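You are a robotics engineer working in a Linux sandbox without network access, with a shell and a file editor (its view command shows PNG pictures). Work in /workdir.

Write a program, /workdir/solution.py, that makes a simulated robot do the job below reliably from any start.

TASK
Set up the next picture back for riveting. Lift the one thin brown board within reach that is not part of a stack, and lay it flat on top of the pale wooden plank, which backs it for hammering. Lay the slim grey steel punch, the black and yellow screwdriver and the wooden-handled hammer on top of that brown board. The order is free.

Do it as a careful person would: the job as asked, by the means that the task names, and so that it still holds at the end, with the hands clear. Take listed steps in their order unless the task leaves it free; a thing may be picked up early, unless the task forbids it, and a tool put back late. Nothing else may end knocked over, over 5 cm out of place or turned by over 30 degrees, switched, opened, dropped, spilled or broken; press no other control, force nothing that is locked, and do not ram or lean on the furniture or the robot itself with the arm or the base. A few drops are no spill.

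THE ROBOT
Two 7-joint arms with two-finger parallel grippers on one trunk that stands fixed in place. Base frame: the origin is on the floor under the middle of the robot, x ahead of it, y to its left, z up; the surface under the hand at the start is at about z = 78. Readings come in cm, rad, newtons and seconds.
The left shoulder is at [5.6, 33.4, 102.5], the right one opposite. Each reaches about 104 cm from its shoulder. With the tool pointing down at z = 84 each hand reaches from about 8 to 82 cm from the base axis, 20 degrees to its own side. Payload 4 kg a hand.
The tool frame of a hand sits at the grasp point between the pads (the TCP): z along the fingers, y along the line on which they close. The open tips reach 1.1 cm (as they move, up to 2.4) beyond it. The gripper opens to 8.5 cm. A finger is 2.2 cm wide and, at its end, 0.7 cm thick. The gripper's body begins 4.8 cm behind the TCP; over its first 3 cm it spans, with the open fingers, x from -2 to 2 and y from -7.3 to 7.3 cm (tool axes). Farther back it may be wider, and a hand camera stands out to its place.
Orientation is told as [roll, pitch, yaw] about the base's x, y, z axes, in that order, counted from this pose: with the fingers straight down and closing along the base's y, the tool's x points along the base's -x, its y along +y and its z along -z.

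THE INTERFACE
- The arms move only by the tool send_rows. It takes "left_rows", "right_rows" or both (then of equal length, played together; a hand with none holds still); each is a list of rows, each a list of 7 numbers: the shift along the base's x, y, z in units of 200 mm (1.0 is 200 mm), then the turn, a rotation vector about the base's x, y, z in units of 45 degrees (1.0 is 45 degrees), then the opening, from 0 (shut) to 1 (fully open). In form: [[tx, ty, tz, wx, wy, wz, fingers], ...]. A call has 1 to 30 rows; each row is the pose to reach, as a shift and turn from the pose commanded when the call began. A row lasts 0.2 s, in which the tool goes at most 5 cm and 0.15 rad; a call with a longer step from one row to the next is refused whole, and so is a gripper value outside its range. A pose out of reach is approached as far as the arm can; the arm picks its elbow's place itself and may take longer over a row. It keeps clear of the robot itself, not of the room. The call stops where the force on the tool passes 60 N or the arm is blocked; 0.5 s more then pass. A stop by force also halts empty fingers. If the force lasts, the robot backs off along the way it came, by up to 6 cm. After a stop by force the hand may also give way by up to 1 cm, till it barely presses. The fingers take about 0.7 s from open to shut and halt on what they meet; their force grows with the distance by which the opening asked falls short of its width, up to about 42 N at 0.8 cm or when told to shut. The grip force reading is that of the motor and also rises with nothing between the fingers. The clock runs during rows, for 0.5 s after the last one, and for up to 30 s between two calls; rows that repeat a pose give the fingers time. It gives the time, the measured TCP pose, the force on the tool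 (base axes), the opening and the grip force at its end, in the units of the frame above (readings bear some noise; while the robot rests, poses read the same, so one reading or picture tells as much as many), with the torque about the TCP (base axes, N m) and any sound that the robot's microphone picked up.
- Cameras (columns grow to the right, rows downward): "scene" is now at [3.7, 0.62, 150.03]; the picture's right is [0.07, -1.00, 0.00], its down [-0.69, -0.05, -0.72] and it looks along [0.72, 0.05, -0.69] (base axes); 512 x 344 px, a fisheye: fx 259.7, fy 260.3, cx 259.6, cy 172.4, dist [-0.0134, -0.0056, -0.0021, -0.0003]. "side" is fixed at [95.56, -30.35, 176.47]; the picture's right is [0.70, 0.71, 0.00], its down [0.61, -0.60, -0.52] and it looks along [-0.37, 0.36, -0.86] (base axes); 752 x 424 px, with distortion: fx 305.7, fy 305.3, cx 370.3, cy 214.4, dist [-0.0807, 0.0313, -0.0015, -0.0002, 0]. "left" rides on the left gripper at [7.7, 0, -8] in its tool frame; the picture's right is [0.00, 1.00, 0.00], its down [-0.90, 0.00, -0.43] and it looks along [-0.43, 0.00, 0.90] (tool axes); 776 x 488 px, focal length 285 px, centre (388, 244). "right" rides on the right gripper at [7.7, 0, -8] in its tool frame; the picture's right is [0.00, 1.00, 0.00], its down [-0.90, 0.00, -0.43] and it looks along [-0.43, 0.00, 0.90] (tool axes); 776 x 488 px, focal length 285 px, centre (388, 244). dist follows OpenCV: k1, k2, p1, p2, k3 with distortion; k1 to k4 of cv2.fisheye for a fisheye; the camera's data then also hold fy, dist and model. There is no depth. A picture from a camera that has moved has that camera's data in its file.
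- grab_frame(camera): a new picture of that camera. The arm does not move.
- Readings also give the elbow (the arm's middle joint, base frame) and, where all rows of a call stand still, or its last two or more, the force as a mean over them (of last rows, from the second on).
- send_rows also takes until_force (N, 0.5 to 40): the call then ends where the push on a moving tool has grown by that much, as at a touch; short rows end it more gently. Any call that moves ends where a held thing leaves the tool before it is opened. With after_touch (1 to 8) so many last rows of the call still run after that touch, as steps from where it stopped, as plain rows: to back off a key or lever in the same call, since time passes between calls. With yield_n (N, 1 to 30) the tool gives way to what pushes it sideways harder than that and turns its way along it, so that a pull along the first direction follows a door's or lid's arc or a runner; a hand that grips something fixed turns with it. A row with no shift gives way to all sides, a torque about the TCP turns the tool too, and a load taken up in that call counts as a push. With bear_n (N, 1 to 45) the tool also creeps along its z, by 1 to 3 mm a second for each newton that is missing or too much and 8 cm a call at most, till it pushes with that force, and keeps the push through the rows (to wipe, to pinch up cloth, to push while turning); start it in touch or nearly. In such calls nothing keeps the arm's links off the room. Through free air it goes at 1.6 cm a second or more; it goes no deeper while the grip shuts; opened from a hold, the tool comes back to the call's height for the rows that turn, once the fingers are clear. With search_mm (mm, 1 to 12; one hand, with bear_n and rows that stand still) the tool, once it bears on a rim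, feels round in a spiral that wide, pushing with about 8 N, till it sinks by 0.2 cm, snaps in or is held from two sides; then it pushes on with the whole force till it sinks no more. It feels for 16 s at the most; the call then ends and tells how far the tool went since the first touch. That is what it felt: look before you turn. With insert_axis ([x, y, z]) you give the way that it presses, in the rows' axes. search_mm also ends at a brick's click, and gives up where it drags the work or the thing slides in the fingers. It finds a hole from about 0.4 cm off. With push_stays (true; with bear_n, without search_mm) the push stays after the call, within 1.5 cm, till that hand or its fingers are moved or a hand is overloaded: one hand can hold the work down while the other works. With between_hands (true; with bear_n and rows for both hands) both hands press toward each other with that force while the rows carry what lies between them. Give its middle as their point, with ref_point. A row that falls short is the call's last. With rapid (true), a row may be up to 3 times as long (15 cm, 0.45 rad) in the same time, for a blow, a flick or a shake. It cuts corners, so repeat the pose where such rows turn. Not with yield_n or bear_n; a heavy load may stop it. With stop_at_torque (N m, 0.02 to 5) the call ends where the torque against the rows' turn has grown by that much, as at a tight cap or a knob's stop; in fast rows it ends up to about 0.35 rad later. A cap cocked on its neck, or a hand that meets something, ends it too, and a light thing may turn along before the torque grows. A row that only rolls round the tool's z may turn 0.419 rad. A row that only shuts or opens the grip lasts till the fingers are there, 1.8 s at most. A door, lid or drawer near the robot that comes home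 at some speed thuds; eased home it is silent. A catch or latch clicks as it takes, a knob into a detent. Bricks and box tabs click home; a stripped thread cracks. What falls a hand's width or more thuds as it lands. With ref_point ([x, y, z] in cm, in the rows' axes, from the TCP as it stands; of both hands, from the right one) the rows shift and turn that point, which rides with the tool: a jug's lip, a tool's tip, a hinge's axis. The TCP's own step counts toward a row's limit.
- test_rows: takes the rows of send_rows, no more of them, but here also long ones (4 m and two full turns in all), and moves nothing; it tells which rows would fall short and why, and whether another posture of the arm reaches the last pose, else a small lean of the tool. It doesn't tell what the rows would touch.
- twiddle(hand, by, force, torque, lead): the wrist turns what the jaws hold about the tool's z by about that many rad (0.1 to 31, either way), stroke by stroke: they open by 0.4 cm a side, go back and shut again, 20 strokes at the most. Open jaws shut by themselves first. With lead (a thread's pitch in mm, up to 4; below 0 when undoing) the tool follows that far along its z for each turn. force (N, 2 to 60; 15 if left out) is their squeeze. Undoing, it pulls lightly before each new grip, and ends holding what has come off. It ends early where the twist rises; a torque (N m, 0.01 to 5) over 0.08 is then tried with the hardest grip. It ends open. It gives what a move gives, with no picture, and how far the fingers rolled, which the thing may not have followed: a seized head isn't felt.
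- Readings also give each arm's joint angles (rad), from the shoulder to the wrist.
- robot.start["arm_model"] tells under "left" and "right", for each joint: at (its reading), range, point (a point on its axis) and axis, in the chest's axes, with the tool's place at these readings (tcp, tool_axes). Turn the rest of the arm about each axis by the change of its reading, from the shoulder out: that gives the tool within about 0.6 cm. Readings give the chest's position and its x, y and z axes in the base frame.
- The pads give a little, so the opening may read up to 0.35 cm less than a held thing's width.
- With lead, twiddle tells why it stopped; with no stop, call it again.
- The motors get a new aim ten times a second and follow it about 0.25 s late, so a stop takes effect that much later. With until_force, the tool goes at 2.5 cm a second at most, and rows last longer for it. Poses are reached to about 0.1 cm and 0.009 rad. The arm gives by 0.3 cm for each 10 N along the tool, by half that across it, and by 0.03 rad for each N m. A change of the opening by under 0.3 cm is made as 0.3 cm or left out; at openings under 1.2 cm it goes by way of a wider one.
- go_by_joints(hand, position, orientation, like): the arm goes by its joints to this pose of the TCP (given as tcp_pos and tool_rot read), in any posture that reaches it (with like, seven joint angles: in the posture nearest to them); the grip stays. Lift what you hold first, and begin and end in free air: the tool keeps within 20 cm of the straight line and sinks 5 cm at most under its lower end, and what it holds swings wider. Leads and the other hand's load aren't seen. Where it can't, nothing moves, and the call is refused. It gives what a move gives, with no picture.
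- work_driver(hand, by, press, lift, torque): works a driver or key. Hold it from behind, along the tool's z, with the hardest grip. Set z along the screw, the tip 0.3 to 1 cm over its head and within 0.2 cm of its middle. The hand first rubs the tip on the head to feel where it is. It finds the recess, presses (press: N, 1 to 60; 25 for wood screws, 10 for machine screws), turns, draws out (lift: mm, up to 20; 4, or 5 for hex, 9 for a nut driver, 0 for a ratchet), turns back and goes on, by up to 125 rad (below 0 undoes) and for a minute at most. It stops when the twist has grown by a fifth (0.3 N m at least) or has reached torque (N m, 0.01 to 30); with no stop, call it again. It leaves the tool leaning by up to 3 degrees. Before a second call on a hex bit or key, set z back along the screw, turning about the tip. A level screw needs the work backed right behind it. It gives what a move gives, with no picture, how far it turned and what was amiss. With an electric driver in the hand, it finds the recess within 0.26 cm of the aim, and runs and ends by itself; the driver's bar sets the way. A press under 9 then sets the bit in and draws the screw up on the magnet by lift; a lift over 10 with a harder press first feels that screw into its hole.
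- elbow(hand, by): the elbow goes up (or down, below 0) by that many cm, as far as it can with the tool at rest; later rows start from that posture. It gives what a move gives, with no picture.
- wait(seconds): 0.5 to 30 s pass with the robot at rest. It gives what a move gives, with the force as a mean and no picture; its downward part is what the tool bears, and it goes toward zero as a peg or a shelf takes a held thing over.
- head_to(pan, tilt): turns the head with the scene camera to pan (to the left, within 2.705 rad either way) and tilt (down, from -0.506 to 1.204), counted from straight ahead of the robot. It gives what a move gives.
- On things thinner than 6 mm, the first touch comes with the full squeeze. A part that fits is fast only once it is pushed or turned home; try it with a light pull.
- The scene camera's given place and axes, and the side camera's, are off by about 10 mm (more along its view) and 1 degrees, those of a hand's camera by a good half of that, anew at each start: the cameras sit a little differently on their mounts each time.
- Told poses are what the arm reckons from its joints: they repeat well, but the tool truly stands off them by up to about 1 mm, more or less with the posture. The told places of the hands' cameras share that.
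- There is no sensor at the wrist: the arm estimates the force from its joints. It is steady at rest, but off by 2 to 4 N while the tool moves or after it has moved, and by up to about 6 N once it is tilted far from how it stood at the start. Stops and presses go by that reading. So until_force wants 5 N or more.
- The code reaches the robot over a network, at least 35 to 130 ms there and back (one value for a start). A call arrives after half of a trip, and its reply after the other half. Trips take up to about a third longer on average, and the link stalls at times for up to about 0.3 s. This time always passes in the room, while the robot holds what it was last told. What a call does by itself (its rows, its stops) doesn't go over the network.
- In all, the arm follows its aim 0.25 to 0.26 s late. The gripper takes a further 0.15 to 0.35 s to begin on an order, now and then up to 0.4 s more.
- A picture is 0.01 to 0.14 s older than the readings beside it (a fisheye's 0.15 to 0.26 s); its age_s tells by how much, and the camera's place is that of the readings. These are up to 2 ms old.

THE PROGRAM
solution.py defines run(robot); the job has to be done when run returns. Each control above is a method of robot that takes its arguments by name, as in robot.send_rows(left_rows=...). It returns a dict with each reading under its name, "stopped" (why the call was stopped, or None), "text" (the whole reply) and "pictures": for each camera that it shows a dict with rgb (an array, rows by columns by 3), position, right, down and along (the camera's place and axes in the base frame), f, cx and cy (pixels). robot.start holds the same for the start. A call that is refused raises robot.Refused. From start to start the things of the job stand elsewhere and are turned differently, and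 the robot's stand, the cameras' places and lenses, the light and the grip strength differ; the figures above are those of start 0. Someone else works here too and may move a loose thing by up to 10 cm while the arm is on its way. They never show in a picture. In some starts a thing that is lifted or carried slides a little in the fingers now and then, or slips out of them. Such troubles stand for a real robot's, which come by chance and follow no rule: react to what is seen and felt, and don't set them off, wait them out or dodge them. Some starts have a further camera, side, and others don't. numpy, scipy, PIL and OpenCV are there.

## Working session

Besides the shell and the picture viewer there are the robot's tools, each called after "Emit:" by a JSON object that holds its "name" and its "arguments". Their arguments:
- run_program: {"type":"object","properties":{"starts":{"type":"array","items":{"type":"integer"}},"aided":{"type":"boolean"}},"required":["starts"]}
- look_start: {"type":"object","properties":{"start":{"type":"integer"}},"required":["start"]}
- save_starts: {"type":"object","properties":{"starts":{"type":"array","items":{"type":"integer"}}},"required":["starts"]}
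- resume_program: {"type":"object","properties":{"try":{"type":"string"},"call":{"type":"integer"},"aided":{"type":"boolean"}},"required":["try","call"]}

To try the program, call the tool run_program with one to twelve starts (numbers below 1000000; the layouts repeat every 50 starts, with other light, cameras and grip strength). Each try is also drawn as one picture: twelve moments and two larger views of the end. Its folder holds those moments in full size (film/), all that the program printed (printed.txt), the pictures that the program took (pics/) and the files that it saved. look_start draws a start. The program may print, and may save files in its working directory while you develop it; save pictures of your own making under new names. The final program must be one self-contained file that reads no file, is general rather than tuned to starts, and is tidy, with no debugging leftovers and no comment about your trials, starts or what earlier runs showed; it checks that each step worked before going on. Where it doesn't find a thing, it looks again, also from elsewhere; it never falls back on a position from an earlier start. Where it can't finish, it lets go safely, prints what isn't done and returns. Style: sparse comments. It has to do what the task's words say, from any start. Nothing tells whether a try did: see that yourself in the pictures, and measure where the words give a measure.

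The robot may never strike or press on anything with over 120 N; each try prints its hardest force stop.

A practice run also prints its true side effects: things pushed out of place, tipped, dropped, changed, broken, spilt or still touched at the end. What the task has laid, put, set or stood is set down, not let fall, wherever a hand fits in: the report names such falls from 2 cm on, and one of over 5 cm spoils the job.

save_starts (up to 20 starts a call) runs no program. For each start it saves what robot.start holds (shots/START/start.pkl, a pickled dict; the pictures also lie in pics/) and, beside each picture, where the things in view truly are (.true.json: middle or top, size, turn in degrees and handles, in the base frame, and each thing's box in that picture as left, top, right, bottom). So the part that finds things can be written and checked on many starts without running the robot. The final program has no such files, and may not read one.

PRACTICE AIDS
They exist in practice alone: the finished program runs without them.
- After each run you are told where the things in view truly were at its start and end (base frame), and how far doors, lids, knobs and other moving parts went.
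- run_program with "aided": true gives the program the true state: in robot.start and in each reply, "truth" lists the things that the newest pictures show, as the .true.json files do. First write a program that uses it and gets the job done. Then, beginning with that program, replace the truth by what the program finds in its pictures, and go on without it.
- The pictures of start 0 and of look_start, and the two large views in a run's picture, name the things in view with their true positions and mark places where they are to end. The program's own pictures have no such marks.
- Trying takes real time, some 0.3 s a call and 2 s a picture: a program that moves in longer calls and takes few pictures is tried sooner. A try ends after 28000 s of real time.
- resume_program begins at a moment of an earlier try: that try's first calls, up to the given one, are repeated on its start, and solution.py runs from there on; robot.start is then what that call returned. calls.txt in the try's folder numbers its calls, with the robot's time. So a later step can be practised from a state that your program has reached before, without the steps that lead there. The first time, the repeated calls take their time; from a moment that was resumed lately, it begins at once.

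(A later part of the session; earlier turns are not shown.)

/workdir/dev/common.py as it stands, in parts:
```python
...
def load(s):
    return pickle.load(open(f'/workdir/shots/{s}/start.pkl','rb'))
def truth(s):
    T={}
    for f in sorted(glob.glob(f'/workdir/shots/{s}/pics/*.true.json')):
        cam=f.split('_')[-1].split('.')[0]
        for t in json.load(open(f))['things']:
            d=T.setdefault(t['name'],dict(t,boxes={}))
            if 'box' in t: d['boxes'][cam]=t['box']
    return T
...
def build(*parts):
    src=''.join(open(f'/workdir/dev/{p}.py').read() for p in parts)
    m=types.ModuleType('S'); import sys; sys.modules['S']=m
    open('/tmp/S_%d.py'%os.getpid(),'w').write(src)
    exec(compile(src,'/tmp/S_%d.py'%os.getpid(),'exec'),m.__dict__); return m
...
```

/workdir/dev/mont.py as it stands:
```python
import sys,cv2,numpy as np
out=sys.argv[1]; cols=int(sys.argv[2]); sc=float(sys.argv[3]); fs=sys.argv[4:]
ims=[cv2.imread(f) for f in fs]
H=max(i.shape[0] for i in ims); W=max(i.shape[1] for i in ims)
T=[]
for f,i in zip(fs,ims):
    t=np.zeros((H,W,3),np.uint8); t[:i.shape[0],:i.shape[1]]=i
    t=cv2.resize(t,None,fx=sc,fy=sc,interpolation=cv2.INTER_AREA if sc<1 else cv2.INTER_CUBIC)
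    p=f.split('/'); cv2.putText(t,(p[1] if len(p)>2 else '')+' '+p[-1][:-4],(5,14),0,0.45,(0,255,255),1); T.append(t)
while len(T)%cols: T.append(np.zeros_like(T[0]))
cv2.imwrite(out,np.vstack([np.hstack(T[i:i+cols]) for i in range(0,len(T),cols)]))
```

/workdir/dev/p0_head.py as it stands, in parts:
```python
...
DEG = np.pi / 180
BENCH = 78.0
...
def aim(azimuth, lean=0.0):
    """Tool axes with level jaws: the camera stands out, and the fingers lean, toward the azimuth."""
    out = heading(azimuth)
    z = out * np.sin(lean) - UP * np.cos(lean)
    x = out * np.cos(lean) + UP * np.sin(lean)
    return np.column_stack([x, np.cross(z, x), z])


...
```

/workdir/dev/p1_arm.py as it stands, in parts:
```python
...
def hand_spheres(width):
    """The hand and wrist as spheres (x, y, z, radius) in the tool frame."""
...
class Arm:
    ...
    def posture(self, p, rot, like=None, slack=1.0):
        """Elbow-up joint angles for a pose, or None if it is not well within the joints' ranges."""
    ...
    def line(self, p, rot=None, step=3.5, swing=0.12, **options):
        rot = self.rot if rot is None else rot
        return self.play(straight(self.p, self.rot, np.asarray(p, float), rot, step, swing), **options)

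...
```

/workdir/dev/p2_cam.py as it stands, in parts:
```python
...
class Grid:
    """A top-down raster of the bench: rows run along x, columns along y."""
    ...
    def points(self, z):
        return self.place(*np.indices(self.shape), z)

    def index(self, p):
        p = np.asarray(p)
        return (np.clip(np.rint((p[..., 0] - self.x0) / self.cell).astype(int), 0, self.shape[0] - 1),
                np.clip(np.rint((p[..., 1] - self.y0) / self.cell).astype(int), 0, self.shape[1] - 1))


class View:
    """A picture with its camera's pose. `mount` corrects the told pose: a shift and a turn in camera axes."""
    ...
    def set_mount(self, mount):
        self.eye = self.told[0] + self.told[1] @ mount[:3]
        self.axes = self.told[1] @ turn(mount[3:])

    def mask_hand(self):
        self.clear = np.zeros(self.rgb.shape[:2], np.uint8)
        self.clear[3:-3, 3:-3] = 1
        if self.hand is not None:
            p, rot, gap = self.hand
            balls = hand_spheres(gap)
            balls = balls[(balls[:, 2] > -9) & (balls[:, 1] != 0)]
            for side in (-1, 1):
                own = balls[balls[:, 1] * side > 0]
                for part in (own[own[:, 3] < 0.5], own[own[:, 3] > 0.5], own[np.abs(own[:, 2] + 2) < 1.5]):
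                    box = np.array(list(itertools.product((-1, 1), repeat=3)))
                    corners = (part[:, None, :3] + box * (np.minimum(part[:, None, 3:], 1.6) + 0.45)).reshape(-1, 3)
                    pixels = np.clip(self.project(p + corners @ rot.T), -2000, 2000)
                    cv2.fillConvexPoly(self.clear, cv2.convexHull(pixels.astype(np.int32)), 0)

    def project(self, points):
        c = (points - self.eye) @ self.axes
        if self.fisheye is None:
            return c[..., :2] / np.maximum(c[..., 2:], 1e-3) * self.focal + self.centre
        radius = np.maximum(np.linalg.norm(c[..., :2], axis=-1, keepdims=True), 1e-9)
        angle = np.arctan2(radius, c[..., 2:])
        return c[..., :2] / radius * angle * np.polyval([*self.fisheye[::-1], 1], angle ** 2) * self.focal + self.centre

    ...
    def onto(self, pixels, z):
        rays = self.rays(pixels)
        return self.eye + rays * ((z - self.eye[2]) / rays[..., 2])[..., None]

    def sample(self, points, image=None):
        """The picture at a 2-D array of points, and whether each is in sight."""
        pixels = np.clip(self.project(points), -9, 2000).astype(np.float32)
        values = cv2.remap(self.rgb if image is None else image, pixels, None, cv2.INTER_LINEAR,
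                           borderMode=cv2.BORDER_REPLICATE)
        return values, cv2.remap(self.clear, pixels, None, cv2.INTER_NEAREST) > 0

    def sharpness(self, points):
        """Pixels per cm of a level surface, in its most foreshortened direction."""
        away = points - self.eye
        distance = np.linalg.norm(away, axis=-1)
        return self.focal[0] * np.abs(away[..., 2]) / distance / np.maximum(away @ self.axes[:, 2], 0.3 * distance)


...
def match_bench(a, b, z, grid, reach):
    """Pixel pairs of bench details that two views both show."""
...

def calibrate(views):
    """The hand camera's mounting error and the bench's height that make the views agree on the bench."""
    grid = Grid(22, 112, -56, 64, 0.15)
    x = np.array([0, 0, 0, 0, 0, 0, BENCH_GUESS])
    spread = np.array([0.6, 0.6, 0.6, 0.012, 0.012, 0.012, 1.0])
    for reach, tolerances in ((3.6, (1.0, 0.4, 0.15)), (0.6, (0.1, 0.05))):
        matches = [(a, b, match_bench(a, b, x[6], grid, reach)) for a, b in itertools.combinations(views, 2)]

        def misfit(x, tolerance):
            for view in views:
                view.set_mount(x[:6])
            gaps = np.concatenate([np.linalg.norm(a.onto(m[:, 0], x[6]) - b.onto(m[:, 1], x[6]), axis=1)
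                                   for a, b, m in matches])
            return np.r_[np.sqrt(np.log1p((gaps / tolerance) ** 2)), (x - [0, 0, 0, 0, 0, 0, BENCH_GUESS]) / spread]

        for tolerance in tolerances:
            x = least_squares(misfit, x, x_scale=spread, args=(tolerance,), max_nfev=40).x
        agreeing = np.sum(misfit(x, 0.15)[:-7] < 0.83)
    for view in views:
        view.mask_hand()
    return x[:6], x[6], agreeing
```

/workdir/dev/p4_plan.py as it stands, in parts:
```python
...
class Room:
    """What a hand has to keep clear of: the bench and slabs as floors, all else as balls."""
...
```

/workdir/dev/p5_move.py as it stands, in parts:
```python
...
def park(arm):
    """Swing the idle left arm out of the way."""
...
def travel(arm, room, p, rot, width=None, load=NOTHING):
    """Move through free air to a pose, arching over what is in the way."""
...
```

Emit:
{"name": "run_program", "arguments": {"starts": [2,16,39,4], "aided": true}}

```text
start 2: the program ran to its end; ended at 145 s after 89 calls; force stops 0; side effects: none; picture: runs/008_start2/film.png
truly, at the start (base frame, cm): work board middle [77.0, 23.0, 87.4], turned -90.0 degrees; scrap plank middle [48.7, 28.6, 78.6], turned -108.0 degrees; nail punch middle [60.1, -37.0, 78.5], turned 137.0 degrees; screwdriver middle [97.1, -11.7, 78.9], turned 96.0 degrees; hammer middle [74.4, -13.5, 79.2], turned -129.0 degrees; hand cleaner tub middle [77.0, 23.0, 82.5], turned -90.0 degrees
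truly, at the end (base frame, cm): work board middle [48.7, 28.7, 79.3], turned -106.0 degrees; scrap plank middle [48.7, 28.6, 78.6], turned -108.0 degrees; nail punch middle [49.3, 24.3, 80.0], turned -106.0 degrees; screwdriver middle [54.6, 27.0, 80.3], turned 73.0 degrees; hammer middle [69.6, -15.7, 79.2], turned -130.0 degrees; lid middle [77.0, 23.0, 86.8], turned -90.0 degrees; hand cleaner tub middle [77.0, 23.0, 82.5], turned -90.0 degrees; picture hanger middle [76.3, 0.7, 78.1], turned -150.0 degrees; picture hanger ring middle [77.1, -0.7, 78.1], turned to -2.9 degrees (shut 0.0, open 100.0); ink pad middle [69.0, 59.0, 78.8], turned -90.0 degrees; paint brush middle [44.0, 80.0, 78.8], turned -82.0 degrees
truly, parts that move: picture hanger ring turns from 0 (shut) to 100 (open) degrees: -2.9 at the start, -2.9 to -2.9 on the way, -2.9 at the end
screwdriver lean 58 skew -50 rise 0.15 err [0.16 0.05] -1
hammer lean 24 skew 0 rise 2.40 err [ 25.54 -45.63] -24
punch lean 12 skew 0 rise 0.13 err [-0.    0.03] 0

start 16: the program ran to its end; ended at 146 s after 92 calls; force stops 0; side effects: none; picture: runs/008_start16/film.png
truly, at the start (base frame, cm): work board middle [77.0, 23.0, 87.4], turned -90.0 degrees; scrap plank middle [47.0, 21.1, 78.6], turned 127.0 degrees; nail punch middle [65.1, -36.5, 78.5], turned -145.0 degrees; screwdriver middle [105.6, -17.7, 78.9], turned -53.0 degrees; hammer middle [61.8, -8.0, 79.2], turned -175.0 degrees; hand cleaner tub middle [77.0, 23.0, 82.5], turned -90.0 degrees
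truly, at the end (base frame, cm): work board middle [45.7, 22.8, 79.3], turned -52.0 degrees; scrap plank middle [47.0, 21.1, 78.6], turned 127.0 degrees; nail punch middle [48.5, 22.1, 80.0], turned -52.0 degrees; screwdriver middle [46.8, 31.1, 80.4], turned 128.0 degrees; hammer middle [52.1, -5.4, 79.2], turned -176.0 degrees; hand cleaner tub middle [77.0, 23.0, 82.5], turned -90.0 degrees; paint brush middle [44.0, 80.0, 78.8], turned -82.0 degrees; ink pad middle [69.0, 59.0, 78.8], turned -90.0 degrees
truly, parts that move: picture hanger ring turns from 0 (shut) to 100 (open) degrees: 26.7 at the start, 26.7 to 26.7 on the way, 26.7 at the end; picture hanger ring turns from 0 (shut) to 100 (open) degrees: 26.6 at the start, 26.6 to 26.6 on the way, 26.6 at the end; picture hanger ring turns from 0 (shut) to 100 (open) degrees: 18.8 at the start, 18.8 to 18.8 on the way, 18.8 at the end; picture hanger ring turns from 0 (shut) to 100 (open) degrees: 29.5 at the start, 29.5 to 29.5 on the way, 29.5 at the end; picture hanger ring turns from 0 (shut) to 100 (open) degrees: 5.9 at the start, 5.9 to 5.9 on the way, 5.9 at the end; picture hanger ring turns from 0 (shut) to 100 (open) degrees: -6.9 at the start, -6.9 to -6.9 on the way, -6.9 at the end; picture hanger ring turns from 0 (shut) to 100 (open) degrees: -2.9 at the start, -2.9 to -2.9 on the way, -2.9 at the end
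screwdriver lean 62 skew 42 rise 0.16 err [-0.02 -0.01] 0
hammer lean 0 skew 0 rise 0.12 err [  8.86 -23.56] 56
punch lean -24 skew 0 rise 0.14 err [ 0.06 -0.12] 0

start 39: the program ran to its end; ended at 161 s after 89 calls; force stops 0; side effects: none; picture: runs/008_start39/film.png
truly, at the start (base frame, cm): work board middle [72.0, 23.0, 87.4], turned -90.0 degrees; scrap plank middle [36.6, 43.0, 78.6], turned -91.0 degrees; nail punch middle [40.0, -44.2, 78.5], turned -94.0 degrees; screwdriver middle [99.1, -2.9, 78.9], turned 87.0 degrees; hammer middle [62.8, -11.0, 79.2], turned 97.0 degrees; hand cleaner tub middle [72.0, 23.0, 82.5], turned -90.0 degrees; ink pad middle [64.0, 59.0, 78.8], turned -90.0 degrees
truly, at the end (base frame, cm): work board middle [36.6, 43.0, 79.3], turned -91.0 degrees; scrap plank middle [36.6, 43.0, 78.6], turned -91.0 degrees; nail punch middle [38.2, 39.0, 80.0], turned 90.0 degrees; screwdriver middle [42.7, 43.3, 80.3], turned 89.0 degrees; hammer middle [70.1, -14.7, 79.2], turned 106.0 degrees; ink pad middle [64.0, 59.0, 78.8], turned -90.0 degrees; lid middle [72.0, 23.0, 86.8], turned -90.0 degrees; hand cleaner tub middle [72.0, 23.0, 82.5], turned -90.0 degrees; paint brush middle [39.0, 80.0, 78.8], turned -82.0 degrees; tile shard middle [79.1, 50.3, 77.5], turned -90.0 degrees
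truly, parts that move: picture hanger ring turns from 0 (shut) to 100 (open) degrees: -2.9 at the start, -2.9 to -2.9 on the way, -2.9 at the end
screwdriver lean 62 skew -42 rise 0.17 err [0.1 0.4] 0
hammer lean 12 skew 0 rise 0.16 err [ 38.33 -55.78] 17
punch lean 24 skew 0 rise 0.17 err [-0.13  0.03] 1

start 4: the program ran to its end; ended at 151 s after 95 calls; force stops 0; side effects: none; picture: runs/008_start4/film.png
truly, at the start (base frame, cm): work board middle [72.0, 18.0, 87.4], turned -90.0 degrees; scrap plank middle [41.9, 14.5, 78.6], turned 97.0 degrees; nail punch middle [47.0, -51.4, 78.5], turned -151.0 degrees; screwdriver middle [99.4, -4.7, 78.9], turned 12.0 degrees; hammer middle [62.6, -21.5, 79.2], turned 157.0 degrees; hand cleaner tub middle [72.0, 18.0, 82.5], turned -90.0 degrees
truly, at the end (base frame, cm): work board middle [41.8, 14.4, 79.3], turned -83.0 degrees; scrap plank middle [41.9, 14.5, 78.6], turned 97.0 degrees; nail punch middle [43.6, 14.7, 80.0], turned 97.0 degrees; screwdriver middle [47.7, 15.2, 80.4], turned 97.0 degrees; hammer middle [36.8, 13.9, 80.7], turned 97.0 degrees; lid middle [72.0, 18.0, 86.8], turned -90.0 degrees; hand cleaner tub middle [72.0, 18.0, 82.5], turned -90.0 degrees; picture hanger middle [71.3, -4.3, 78.1], turned -150.0 degrees; picture hanger ring middle [72.1, -5.7, 78.1], turned to -2.9 degrees (shut 0.0, open 100.0); paint brush middle [39.0, 75.0, 78.8], turned -82.0 degrees; glue bottle middle [39.0, 91.0, 86.7], turned -80.0 degrees; mortar crumb middle [83.7, 25.9, 77.6], turned -90.0 degrees
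truly, parts that move: picture hanger ring turns from 0 (shut) to 100 (open) degrees: -2.9 at the start, -2.9 to -2.9 on the way, -2.9 at the end
screwdriver lean 45 skew 0 rise 0.19 err [-0.04 -0.02] 0
hammer lean 0 skew 0 rise 0.17 err [-0.23 -0.  ] 0
punch lean 0 skew 0 rise 0.15 err [ 0.02 -0.01] 0
```

```bash
cd /workdir/runs && for s in 2 16 39; do echo == $s; grep -A12 "^hammer" 008_start$s/log.txt | cut -c1-230; done; ls 008_start16/pics | grep png | tr '\n' ' '
```

```text
== 2
hammer Thing(name='board', at=array([48.7 , 28.7 , 79.15]), yaw=1.2915436464758039) Thing(name='board', at=array([48.7, 28.6, 79.2]), yaw=1.2915436464758039)
Pinch(name='hammer', offset=-6.5, lean=0.4188790204786391, facing=3.141592653589793) 0.0 5.8 Thing(name='hammer', at=array([44.06, 29.93, 79.45]), yaw=4.433136300065597)
travel True [78.02 -9.03 92.67] [-0.03  1.1  -0.89  0.75  0.61  1.13  0.4 ] [ 0.22  0.97  0.    0.77 -0.29  1.08  0.77]
touch [77.97 -9.   82.49] [78.   -9.02 81.22] [-1.3 -0.2  2.9] stopped in row 6 (right hand): the force on the tool changed by as much as was asked; the commanded pose now lies on the row's line, as far along as the tool got
rise 2.404994026607008
grip 0.0 [-0.5  0.2  0.2]
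lifted 0.0 [-0.3 -0.5  0.9]
travel True [45.65 35.46 94.12] [ 0.99  1.01 -0.03  0.65 -0.09  1.08  0.32] [ 1.    1.01  0.    0.64 -0.13  1.09  0.33]
over 0.0
touch [45.67 35.47 84.56] [45.65 35.46 84.53] [-1.9 -0.4  2.4] None
punch Thing(name='board', at=array([48.7 , 28.7 , 79.15]), yaw=1.2915436464758039) Thing(name='board', at=array([48.7, 28.6, 79.2]), yaw=1.2915436464758039)
Pinch(name='punch', offset=-0.8, lean=0.20943951023931956, facing=3.141592653589793) 0.0 4.7 Thing(name='punch', at=array([49.3 , 24.27, 79.45]), yaw=4.433136300065597)
travel True [ 60.46 -37.34  92.62] [ 0.36  0.6   0.58  1.54 -0.24  0.93 -0.5 ] [ 0.    0.56  0.    1.52  0.18  0.92 -0.85]
== 16
hammer Thing(name='board', at=array([45.7 , 22.8 , 79.15]), yaw=2.234021442552742) Thing(name='board', at=array([45.77, 22.68, 79.2 ]), yaw=2.234021442552742)
Pinch(name='hammer', offset=-6.5, lean=0.0, facing=3.141592653589793) 0.0 5.8 Thing(name='hammer', at=array([43.24, 18.16, 79.45]), yaw=2.234021442552742)
travel True [68.28 -7.43 92.43] [ 0.57  1.06  0.72  0.6  -0.61  1.61 -0.11] [ 0.39  1.02  0.    0.58 -0.    1.54 -0.3 ]
touch [68.25 -7.39 79.93] [68.28 -7.43 79.36] [ 0.1 -0.1  0.3] stopped in row 11 (right hand): the force on the tool changed by as much as was asked; the commanded pose now lies on the row's line, as far along as the tool got
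rise 0.12323293268573252
grip 0.0 [ 1.2  0.9 -1. ]
lifted 0.0 [-0.5 -0.4 -1.7]
travel True [47.24 13.04 93.88] [ 0.92  0.82  0.2   0.95 -0.15  1.38 -1.67] [ 0.84  0.83  0.    0.94 -0.    1.38 -1.75]
over 0.0
touch [47.23 13.01 82.01] [47.24 13.04 82.01] [ 1.   0.5 -1.8] None
punch Thing(name='board', at=array([45.7 , 22.8 , 79.15]), yaw=2.234021442552742) Thing(name='board', at=array([45.77, 22.68, 79.2 ]), yaw=2.234021442552742)
Pinch(name='punch', offset=-0.8, lean=-0.4188790204786391, facing=0) 0.0 4.7 Thing(name='punch', at=array([48.44, 22.22, 79.45]), yaw=5.3756140961425345)
travel True [ 65.46 -36.25  92.68] [ 0.03  0.61  0.39  1.54 -0.73  0.89 -1.83] [-0.21  0.59  0.    1.53 -0.44  0.78 -2.04]
== 39
hammer Thing(name='board', at=array([36.6 , 43.  , 79.15]), yaw=1.5533430342749535) Thing(name='board', at=array([36.6, 43. , 79.2]), yaw=1.5533430342749532)
Pinch(name='hammer', offset=-6.5, lean=0.20943951023931956, facing=0) 0.0 7.0 Thing(name='hammer', at=array([31.77, 41.08, 79.45]), yaw=1.5533430342749535)
travel True [ 63.64 -17.82  92.61] [-0.24  0.95 -0.95  1.1   0.54  1.32  1.16] [ 0.15  0.77  0.    1.12 -0.22  1.25  1.61]
touch [ 63.69 -17.8   79.85] [ 63.64 -17.82  79.24] [1.5 1.5 3.1] stopped in row 10 (right hand): the force on the tool changed by as much as was asked; the commanded pose now lies on the row's line, as far along as the tool got
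rise 0.15981441365266277
grip 0.0 [2.5 1.3 1.5]
lifted 0.0 [-0.7  0.4 -1.4]
travel True [31.65 34.21 94.06] [ 1.19  0.97  0.08  0.67 -0.15  1.32  0.43] [ 1.17  0.96  0.    0.67 -0.08  1.31  0.39]
over 0.0
touch [31.63 34.2  82.18] [31.65 34.21 82.22] [ 1.1 -0.7  0.9] None
punch Thing(name='board', at=array([36.6 , 43.  , 79.15]), yaw=1.5533430342749535) Thing(name='board', at=array([36.6, 43. , 79.2]), yaw=1.5533430342749532)
Pinch(name='punch', offset=-0.8, lean=0.4188790204786391, facing=0) 0.0 4.7 Thing(name='punch', at=array([38.33, 38.97, 79.45]), yaw=1.5533430342749535)
travel True [ 40.08 -43.04  92.68] [ 0.96  0.55  1.27  2.07 -0.14  0.82 -1.3 ] [ 0.07  0.3   0.    2.04  0.52  0.94 -2.05]
000_left.png 000_right.png 000_scene.png 000_side.png 004_scene.png 017_scene.png 026_scene.png 031_right.png 041_right.png 046_right.png 055_right.png 056_right.png 057_scene.png 062_right.png 072_right.png 075_right.png 083_right.png 084_right.png 085_scene.png 090_right.png 099_right.png 104_right.png 112_right.png 113_right.png 
```

```bash
cd /workdir/dev && P=../runs/008_start16/pics; Q=../runs/008_start2/pics; ls $Q | grep png | tr '\n' ' '; python mont.py a.png 3 0.66 $P/031_right.png $P/041_right.png $P/046_right.png $P/062_right.png $P/072_right.png $P/113_right.png; sed -n 57,73p ../runs/008_start16/calls.txt | tr '\n' ';'
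```

```text
000_left.png 000_right.png 000_scene.png 000_side.png 004_scene.png 016_scene.png 024_scene.png 026_right.png 037_right.png 043_right.png 051_right.png 052_right.png 053_scene.png 058_right.png 067_right.png 070_right.png 078_right.png 079_right.png 080_scene.png 085_right.png 094_right.png 099_right.png 107_right.png 108_right.png 57 99.0 s grab_frame;58 101.5 s send_rows;59 101.5 s grab_frame;60 102.9 s send_rows;61 104.9 s send_rows;62 106.5 s send_rows;63 108.2 s send_rows;64 109.4 s send_rows;65 110.8 s send_rows;66 110.8 s grab_frame;67 110.9 s grab_frame;68 111.0 s grab_frame;69 114.9 s send_rows;70 116.7 s go_by_joints;71 117.5 s send_rows;72 117.5 s grab_frame;73 119.1 s send_rows;
```

View /workdir/dev/a.png

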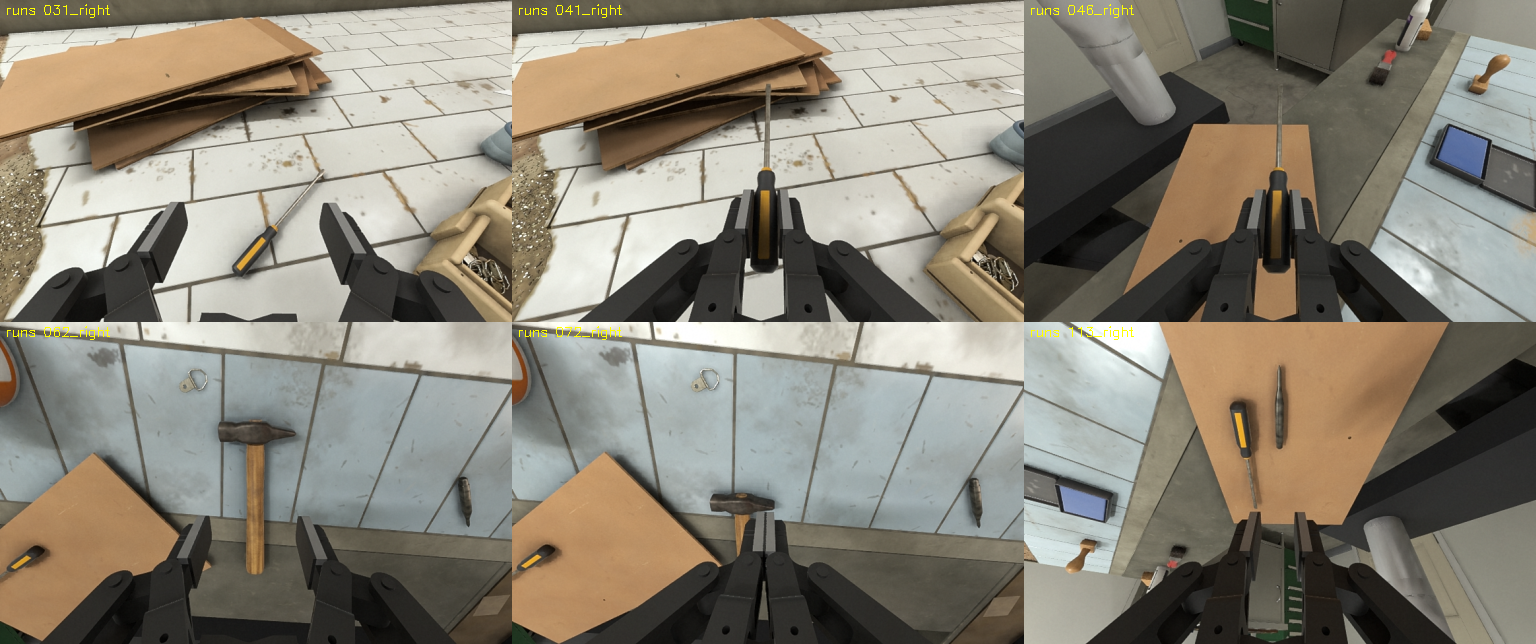

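```bash
cd /workdir/dev && python - <<'E'
s=open('p2_cam.py').read()
s=s.replace('''            balls = hand_spheres(gap)
            balls = balls[(balls[:, 2] > -9) & (balls[:, 1] != 0)]
            for side in (-1, 1):
                own = balls[balls[:, 1] * side > 0]
                for part in (own[own[:, 3] < 0.5], own[own[:, 3] > 0.5], own[np.abs(own[:, 2] + 2) < 1.5]):
                    box = np.array(list(itertools.product((-1, 1), repeat=3)))
                    corners = (part[:, None, :3] + box * (np.minimum(part[:, None, 3:], 1.6) + 0.45)).reshape(-1, 3)
                    pixels = np.clip(self.project(p + corners @ rot.T), -2000, 2000)
                    cv2.fillConvexPoly(self.clear, cv2.convexHull(pixels.astype(np.int32)), 0)
''','''            balls = hand_spheres(round(gap, 1))
            palm = np.array([(0, y, -6.5, 1.7) for y in (-2.5, 2.5)])
            parts = [palm]
            for side in (-1, 1):
                own = balls[(balls[:, 1] * side > 0) & (balls[:, 3] < 1)]
                parts += [own[own[:, 3] < 0.5], own[own[:, 3] > 0.5], own[np.abs(own[:, 2] + 2) < 1.5]]
            box = np.array(list(itertools.product((-1, 1), repeat=3)))
            for part in parts:
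                corners = (part[:, None, :3] + box * (part[:, None, 3:] + 0.3)).reshape(-1, 3)
                pixels = np.clip(self.project(p + corners @ rot.T), -2000, 2000)
                cv2.fillConvexPoly(self.clear, cv2.convexHull(pixels.astype(np.int32)), 0)
''')
i=s.index('def calibrate(')
s=s[:i]+'''def calibrate(views):
    """The hand camera's mounting error that makes the views agree on the bench."""
    grid, mount = Grid(22, 112, -56, 64, 0.15), np.zeros(6)
    spread = np.array([0.6, 0.6, 0.6, 0.012, 0.012, 0.012])
    for reach, tolerances in ((3.6, (1.0, 0.4, 0.15)), (0.6, (0.1, 0.05))):
        matches = [(a, b, match_bench(a, b, BENCH, grid, reach)) for a, b in itertools.combinations(views, 2)]

        def misfit(mount, tolerance):
            for view in views:
                view.set_mount(mount)
            gaps = np.concatenate([np.linalg.norm(a.onto(m[:, 0], BENCH) - b.onto(m[:, 1], BENCH), axis=1)
                                   for a, b, m in matches])
            return np.r_[np.sqrt(np.log1p((gaps / tolerance) ** 2)), mount / spread]

        for tolerance in tolerances:
            mount = least_squares(misfit, mount, x_scale=spread, args=(tolerance,), max_nfev=40).x
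        misfit(mount, 1.0)
    return mount
'''
open('p2_cam.py','w').write(s)
E
cat > cover.py <<'E'
from common import *
S=build('p0_head','p1_arm','p2_cam','p4_plan'); D=S.DEG
A=S.Arm(types.SimpleNamespace(start=load(1)),'right')
def fake(p,rot):
    a=np.radians(25.5); C=np.array([[0,1,0],[-np.cos(a),0,-np.sin(a)],[-np.sin(a),0,np.cos(a)]]).T
    ax=rot@C
    return S.View(dict(rgb=np.zeros((488,776,3),np.uint8),position=p+rot@[7.75,0,-8],right=ax[:,0],down=ax[:,1],along=ax[:,2],f=285,cx=388,cy=244),arm=types.SimpleNamespace(at=(p,rot),gap=8.5))
views=[((44,-34,108),160,10),((48,-4,108),175,12),((46,14,110),125,22),((44,30,108),80,35),((58,14,112),0,25),((52,-14,106),-50,22),((44,-36,106),-30,20),((74,-26,106),-10,35),((84,-4,105),15,45)]
g=S.Grid(15,120,-65,75,0.25); P=g.points(78.); N=np.zeros(g.shape); B=np.zeros(g.shape)
for p,az,l in views:
    p=np.array(p,float); rot=S.aim(az*D,l*D); print(p,A.posture(p-rot[:,1]*3.5,rot),A.posture(p+rot[:,1]*3.5,rot))
    a,b=fake(p-rot[:,1]*3.5,rot),fake(p+rot[:,1]*3.5,rot)
    ok=a.sample(P)[1]&b.sample(P)[1]; sh=a.sharpness(P)*ok; N+=sh>3.5; B=np.maximum(B,sh)
im=np.hstack([cv2.applyColorMap(np.uint8(np.clip(N*50,0,255)),cv2.COLORMAP_VIRIDIS),cv2.applyColorMap(np.uint8(np.clip(B*25,0,255)),cv2.COLORMAP_JET)])
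for s in range(40):
    for n,t in truth(s).items():
        if n in('nail punch','screwdriver','hammer','scrap plank'):
            i,j=g.index(t['centre'])
            for o in(0,g.shape[1]): cv2.circle(im,(int(j+o),int(i)),2,{'n':(255,255,255),'s':(0,0,0),'h':(0,0,255)}[n[0]],-1)
cv2.imwrite('a.png',im[::-1,::-1])
E
python cover.py
```

```text
[ 44. -34. 108.] None [ 0.01  0.32  0.    1.38 -0.06  1.61  2.79]
[ 48.  -4. 108.] [ 0.48  0.57  0.    0.99 -0.11  1.76  2.56] [ 0.58  0.7   0.    0.76 -0.13  1.85  2.45]
[ 46.  14. 110.] [ 0.68  0.64  0.    0.86 -0.38  1.61  1.48] None
[ 44.  30. 108.] [ 0.97  0.62  0.    1.05 -0.3   0.92  0.54] [ 0.86  0.72  0.    0.88 -0.35  1.03  0.63]
[ 58.  14. 112.] None [ 0.84  0.71  0.    0.68  0.32  1.46 -0.83]
[ 52. -14. 106.] [ 0.63  0.5   0.    1.23  0.39  1.4  -1.57] [ 0.62  0.33  0.    1.49  0.4   1.32 -1.59]
[ 44. -36. 106.] [ 0.17  0.03  0.    1.85  0.26  1.01 -0.81] [-0.03 -0.07  0.    1.94  0.2   0.97 -0.58]
[ 74. -26. 106.] [ 0.26  0.56  0.    1.24  0.34  0.81 -0.6 ] [ 0.13  0.49  0.    1.34  0.26  0.74 -0.45]
[ 84.  -4. 105.] [ 0.45  0.82  0.    0.88  0.21  0.67 -0.3 ] [ 0.33  0.8   0.    0.93  0.08  0.63 -0.12]
```

View /workdir/dev/a.png

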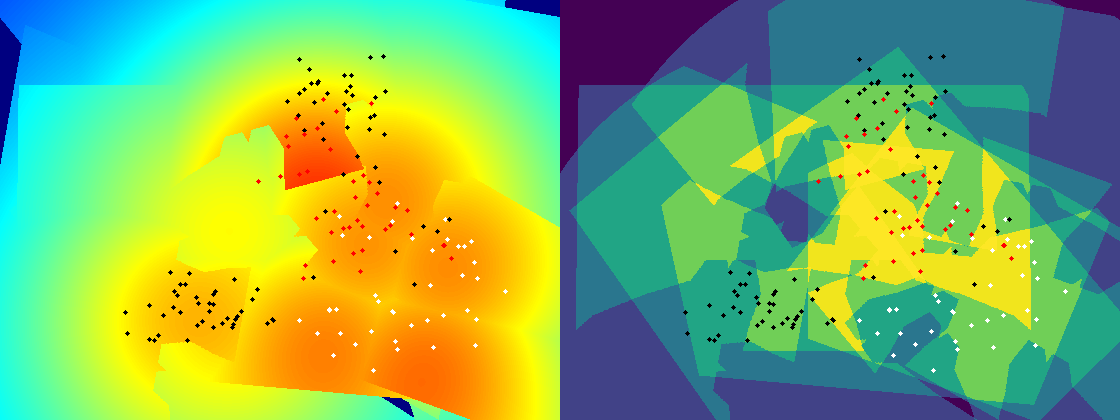

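```bash
cd /workdir/dev && cat > e7.py <<'E'

def LOG(*a): pass
SURVEY=[((44,-34,108),145,10),((48,-4,107),170,14),((44,12,108),120,25),((44,30,108),80,35),((58,12,110),0,28),((52,-14,106),-50,22),((44,-36,106),-30,20),((74,-26,106),-10,35),((84,-4,105),15,45)]
def run(robot):
    L,A=Arm(robot,'left'),Arm(robot,'right')
    robot.head_to(pan=0.15,tilt=0.93)
    park(L); A.line(A.p+[0,0,112-A.p[2]])
    room=Room(96,[],[])
    for i,(p,az,l) in enumerate(SURVEY):
        p=np.array(p,float); rot=aim(az*DEG,l*DEG)
        travel(A,room,p-rot[:,1]*3.5,rot); robot.grab_frame(camera='right')
        if i==0: robot.grab_frame(camera='scene')
        if not A.line(p+rot[:,1]*3.5): print('short',i)
        robot.grab_frame(camera='right')
E
cat p0_head.py p1_arm.py p4_plan.py p5_move.py e7.py > ../solution.py; python - <<'E'
import sys; sys.path.insert(0,'/workdir/dev')
from common import *
S=build('p0_head','p1_arm','p4_plan','e7'); D=S.DEG
A=S.Arm(types.SimpleNamespace(start=load(1)),'right')
for p,az,l in S.SURVEY:
    p=np.array(p,float); rot=S.aim(az*D,l*D); print(p,A.posture(p-rot[:,1]*3.5,rot),A.posture(p+rot[:,1]*3.5,rot))
E
```

```text
[ 44. -34. 108.] [-0.17  0.24  0.    1.49 -0.07  1.57  2.71] [-0.03  0.32  0.    1.38 -0.1   1.59  2.56]
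[ 48.  -4. 107.] [ 0.46  0.58  0.    1.01 -0.15  1.75  2.49] [ 0.56  0.71  0.    0.77 -0.17  1.84  2.38]
[ 44.  12. 108.] [ 0.66  0.52  0.    1.14 -0.44  1.43  1.49] [ 0.64  0.73  0.    0.78 -0.43  1.58  1.44]
[ 44.  30. 108.] [ 0.97  0.62  0.    1.05 -0.3   0.92  0.54] [ 0.86  0.72  0.    0.88 -0.35  1.03  0.63]
[ 58.  12. 110.] [ 0.91  0.81  0.    0.58  0.38  1.45 -0.9 ] [ 0.84  0.62  0.    0.93  0.37  1.27 -0.89]
[ 52. -14. 106.] [ 0.63  0.5   0.    1.23  0.39  1.4  -1.57] [ 0.62  0.33  0.    1.49  0.4   1.32 -1.59]
[ 44. -36. 106.] [ 0.17  0.03  0.    1.85  0.26  1.01 -0.81] [-0.03 -0.07  0.    1.94  0.2   0.97 -0.58]
[ 74. -26. 106.] [ 0.26  0.56  0.    1.24  0.34  0.81 -0.6 ] [ 0.13  0.49  0.    1.34  0.26  0.74 -0.45]
[ 84.  -4. 105.] [ 0.45  0.82  0.    0.88  0.21  0.67 -0.3 ] [ 0.33  0.8   0.    0.93  0.08  0.63 -0.12]
```

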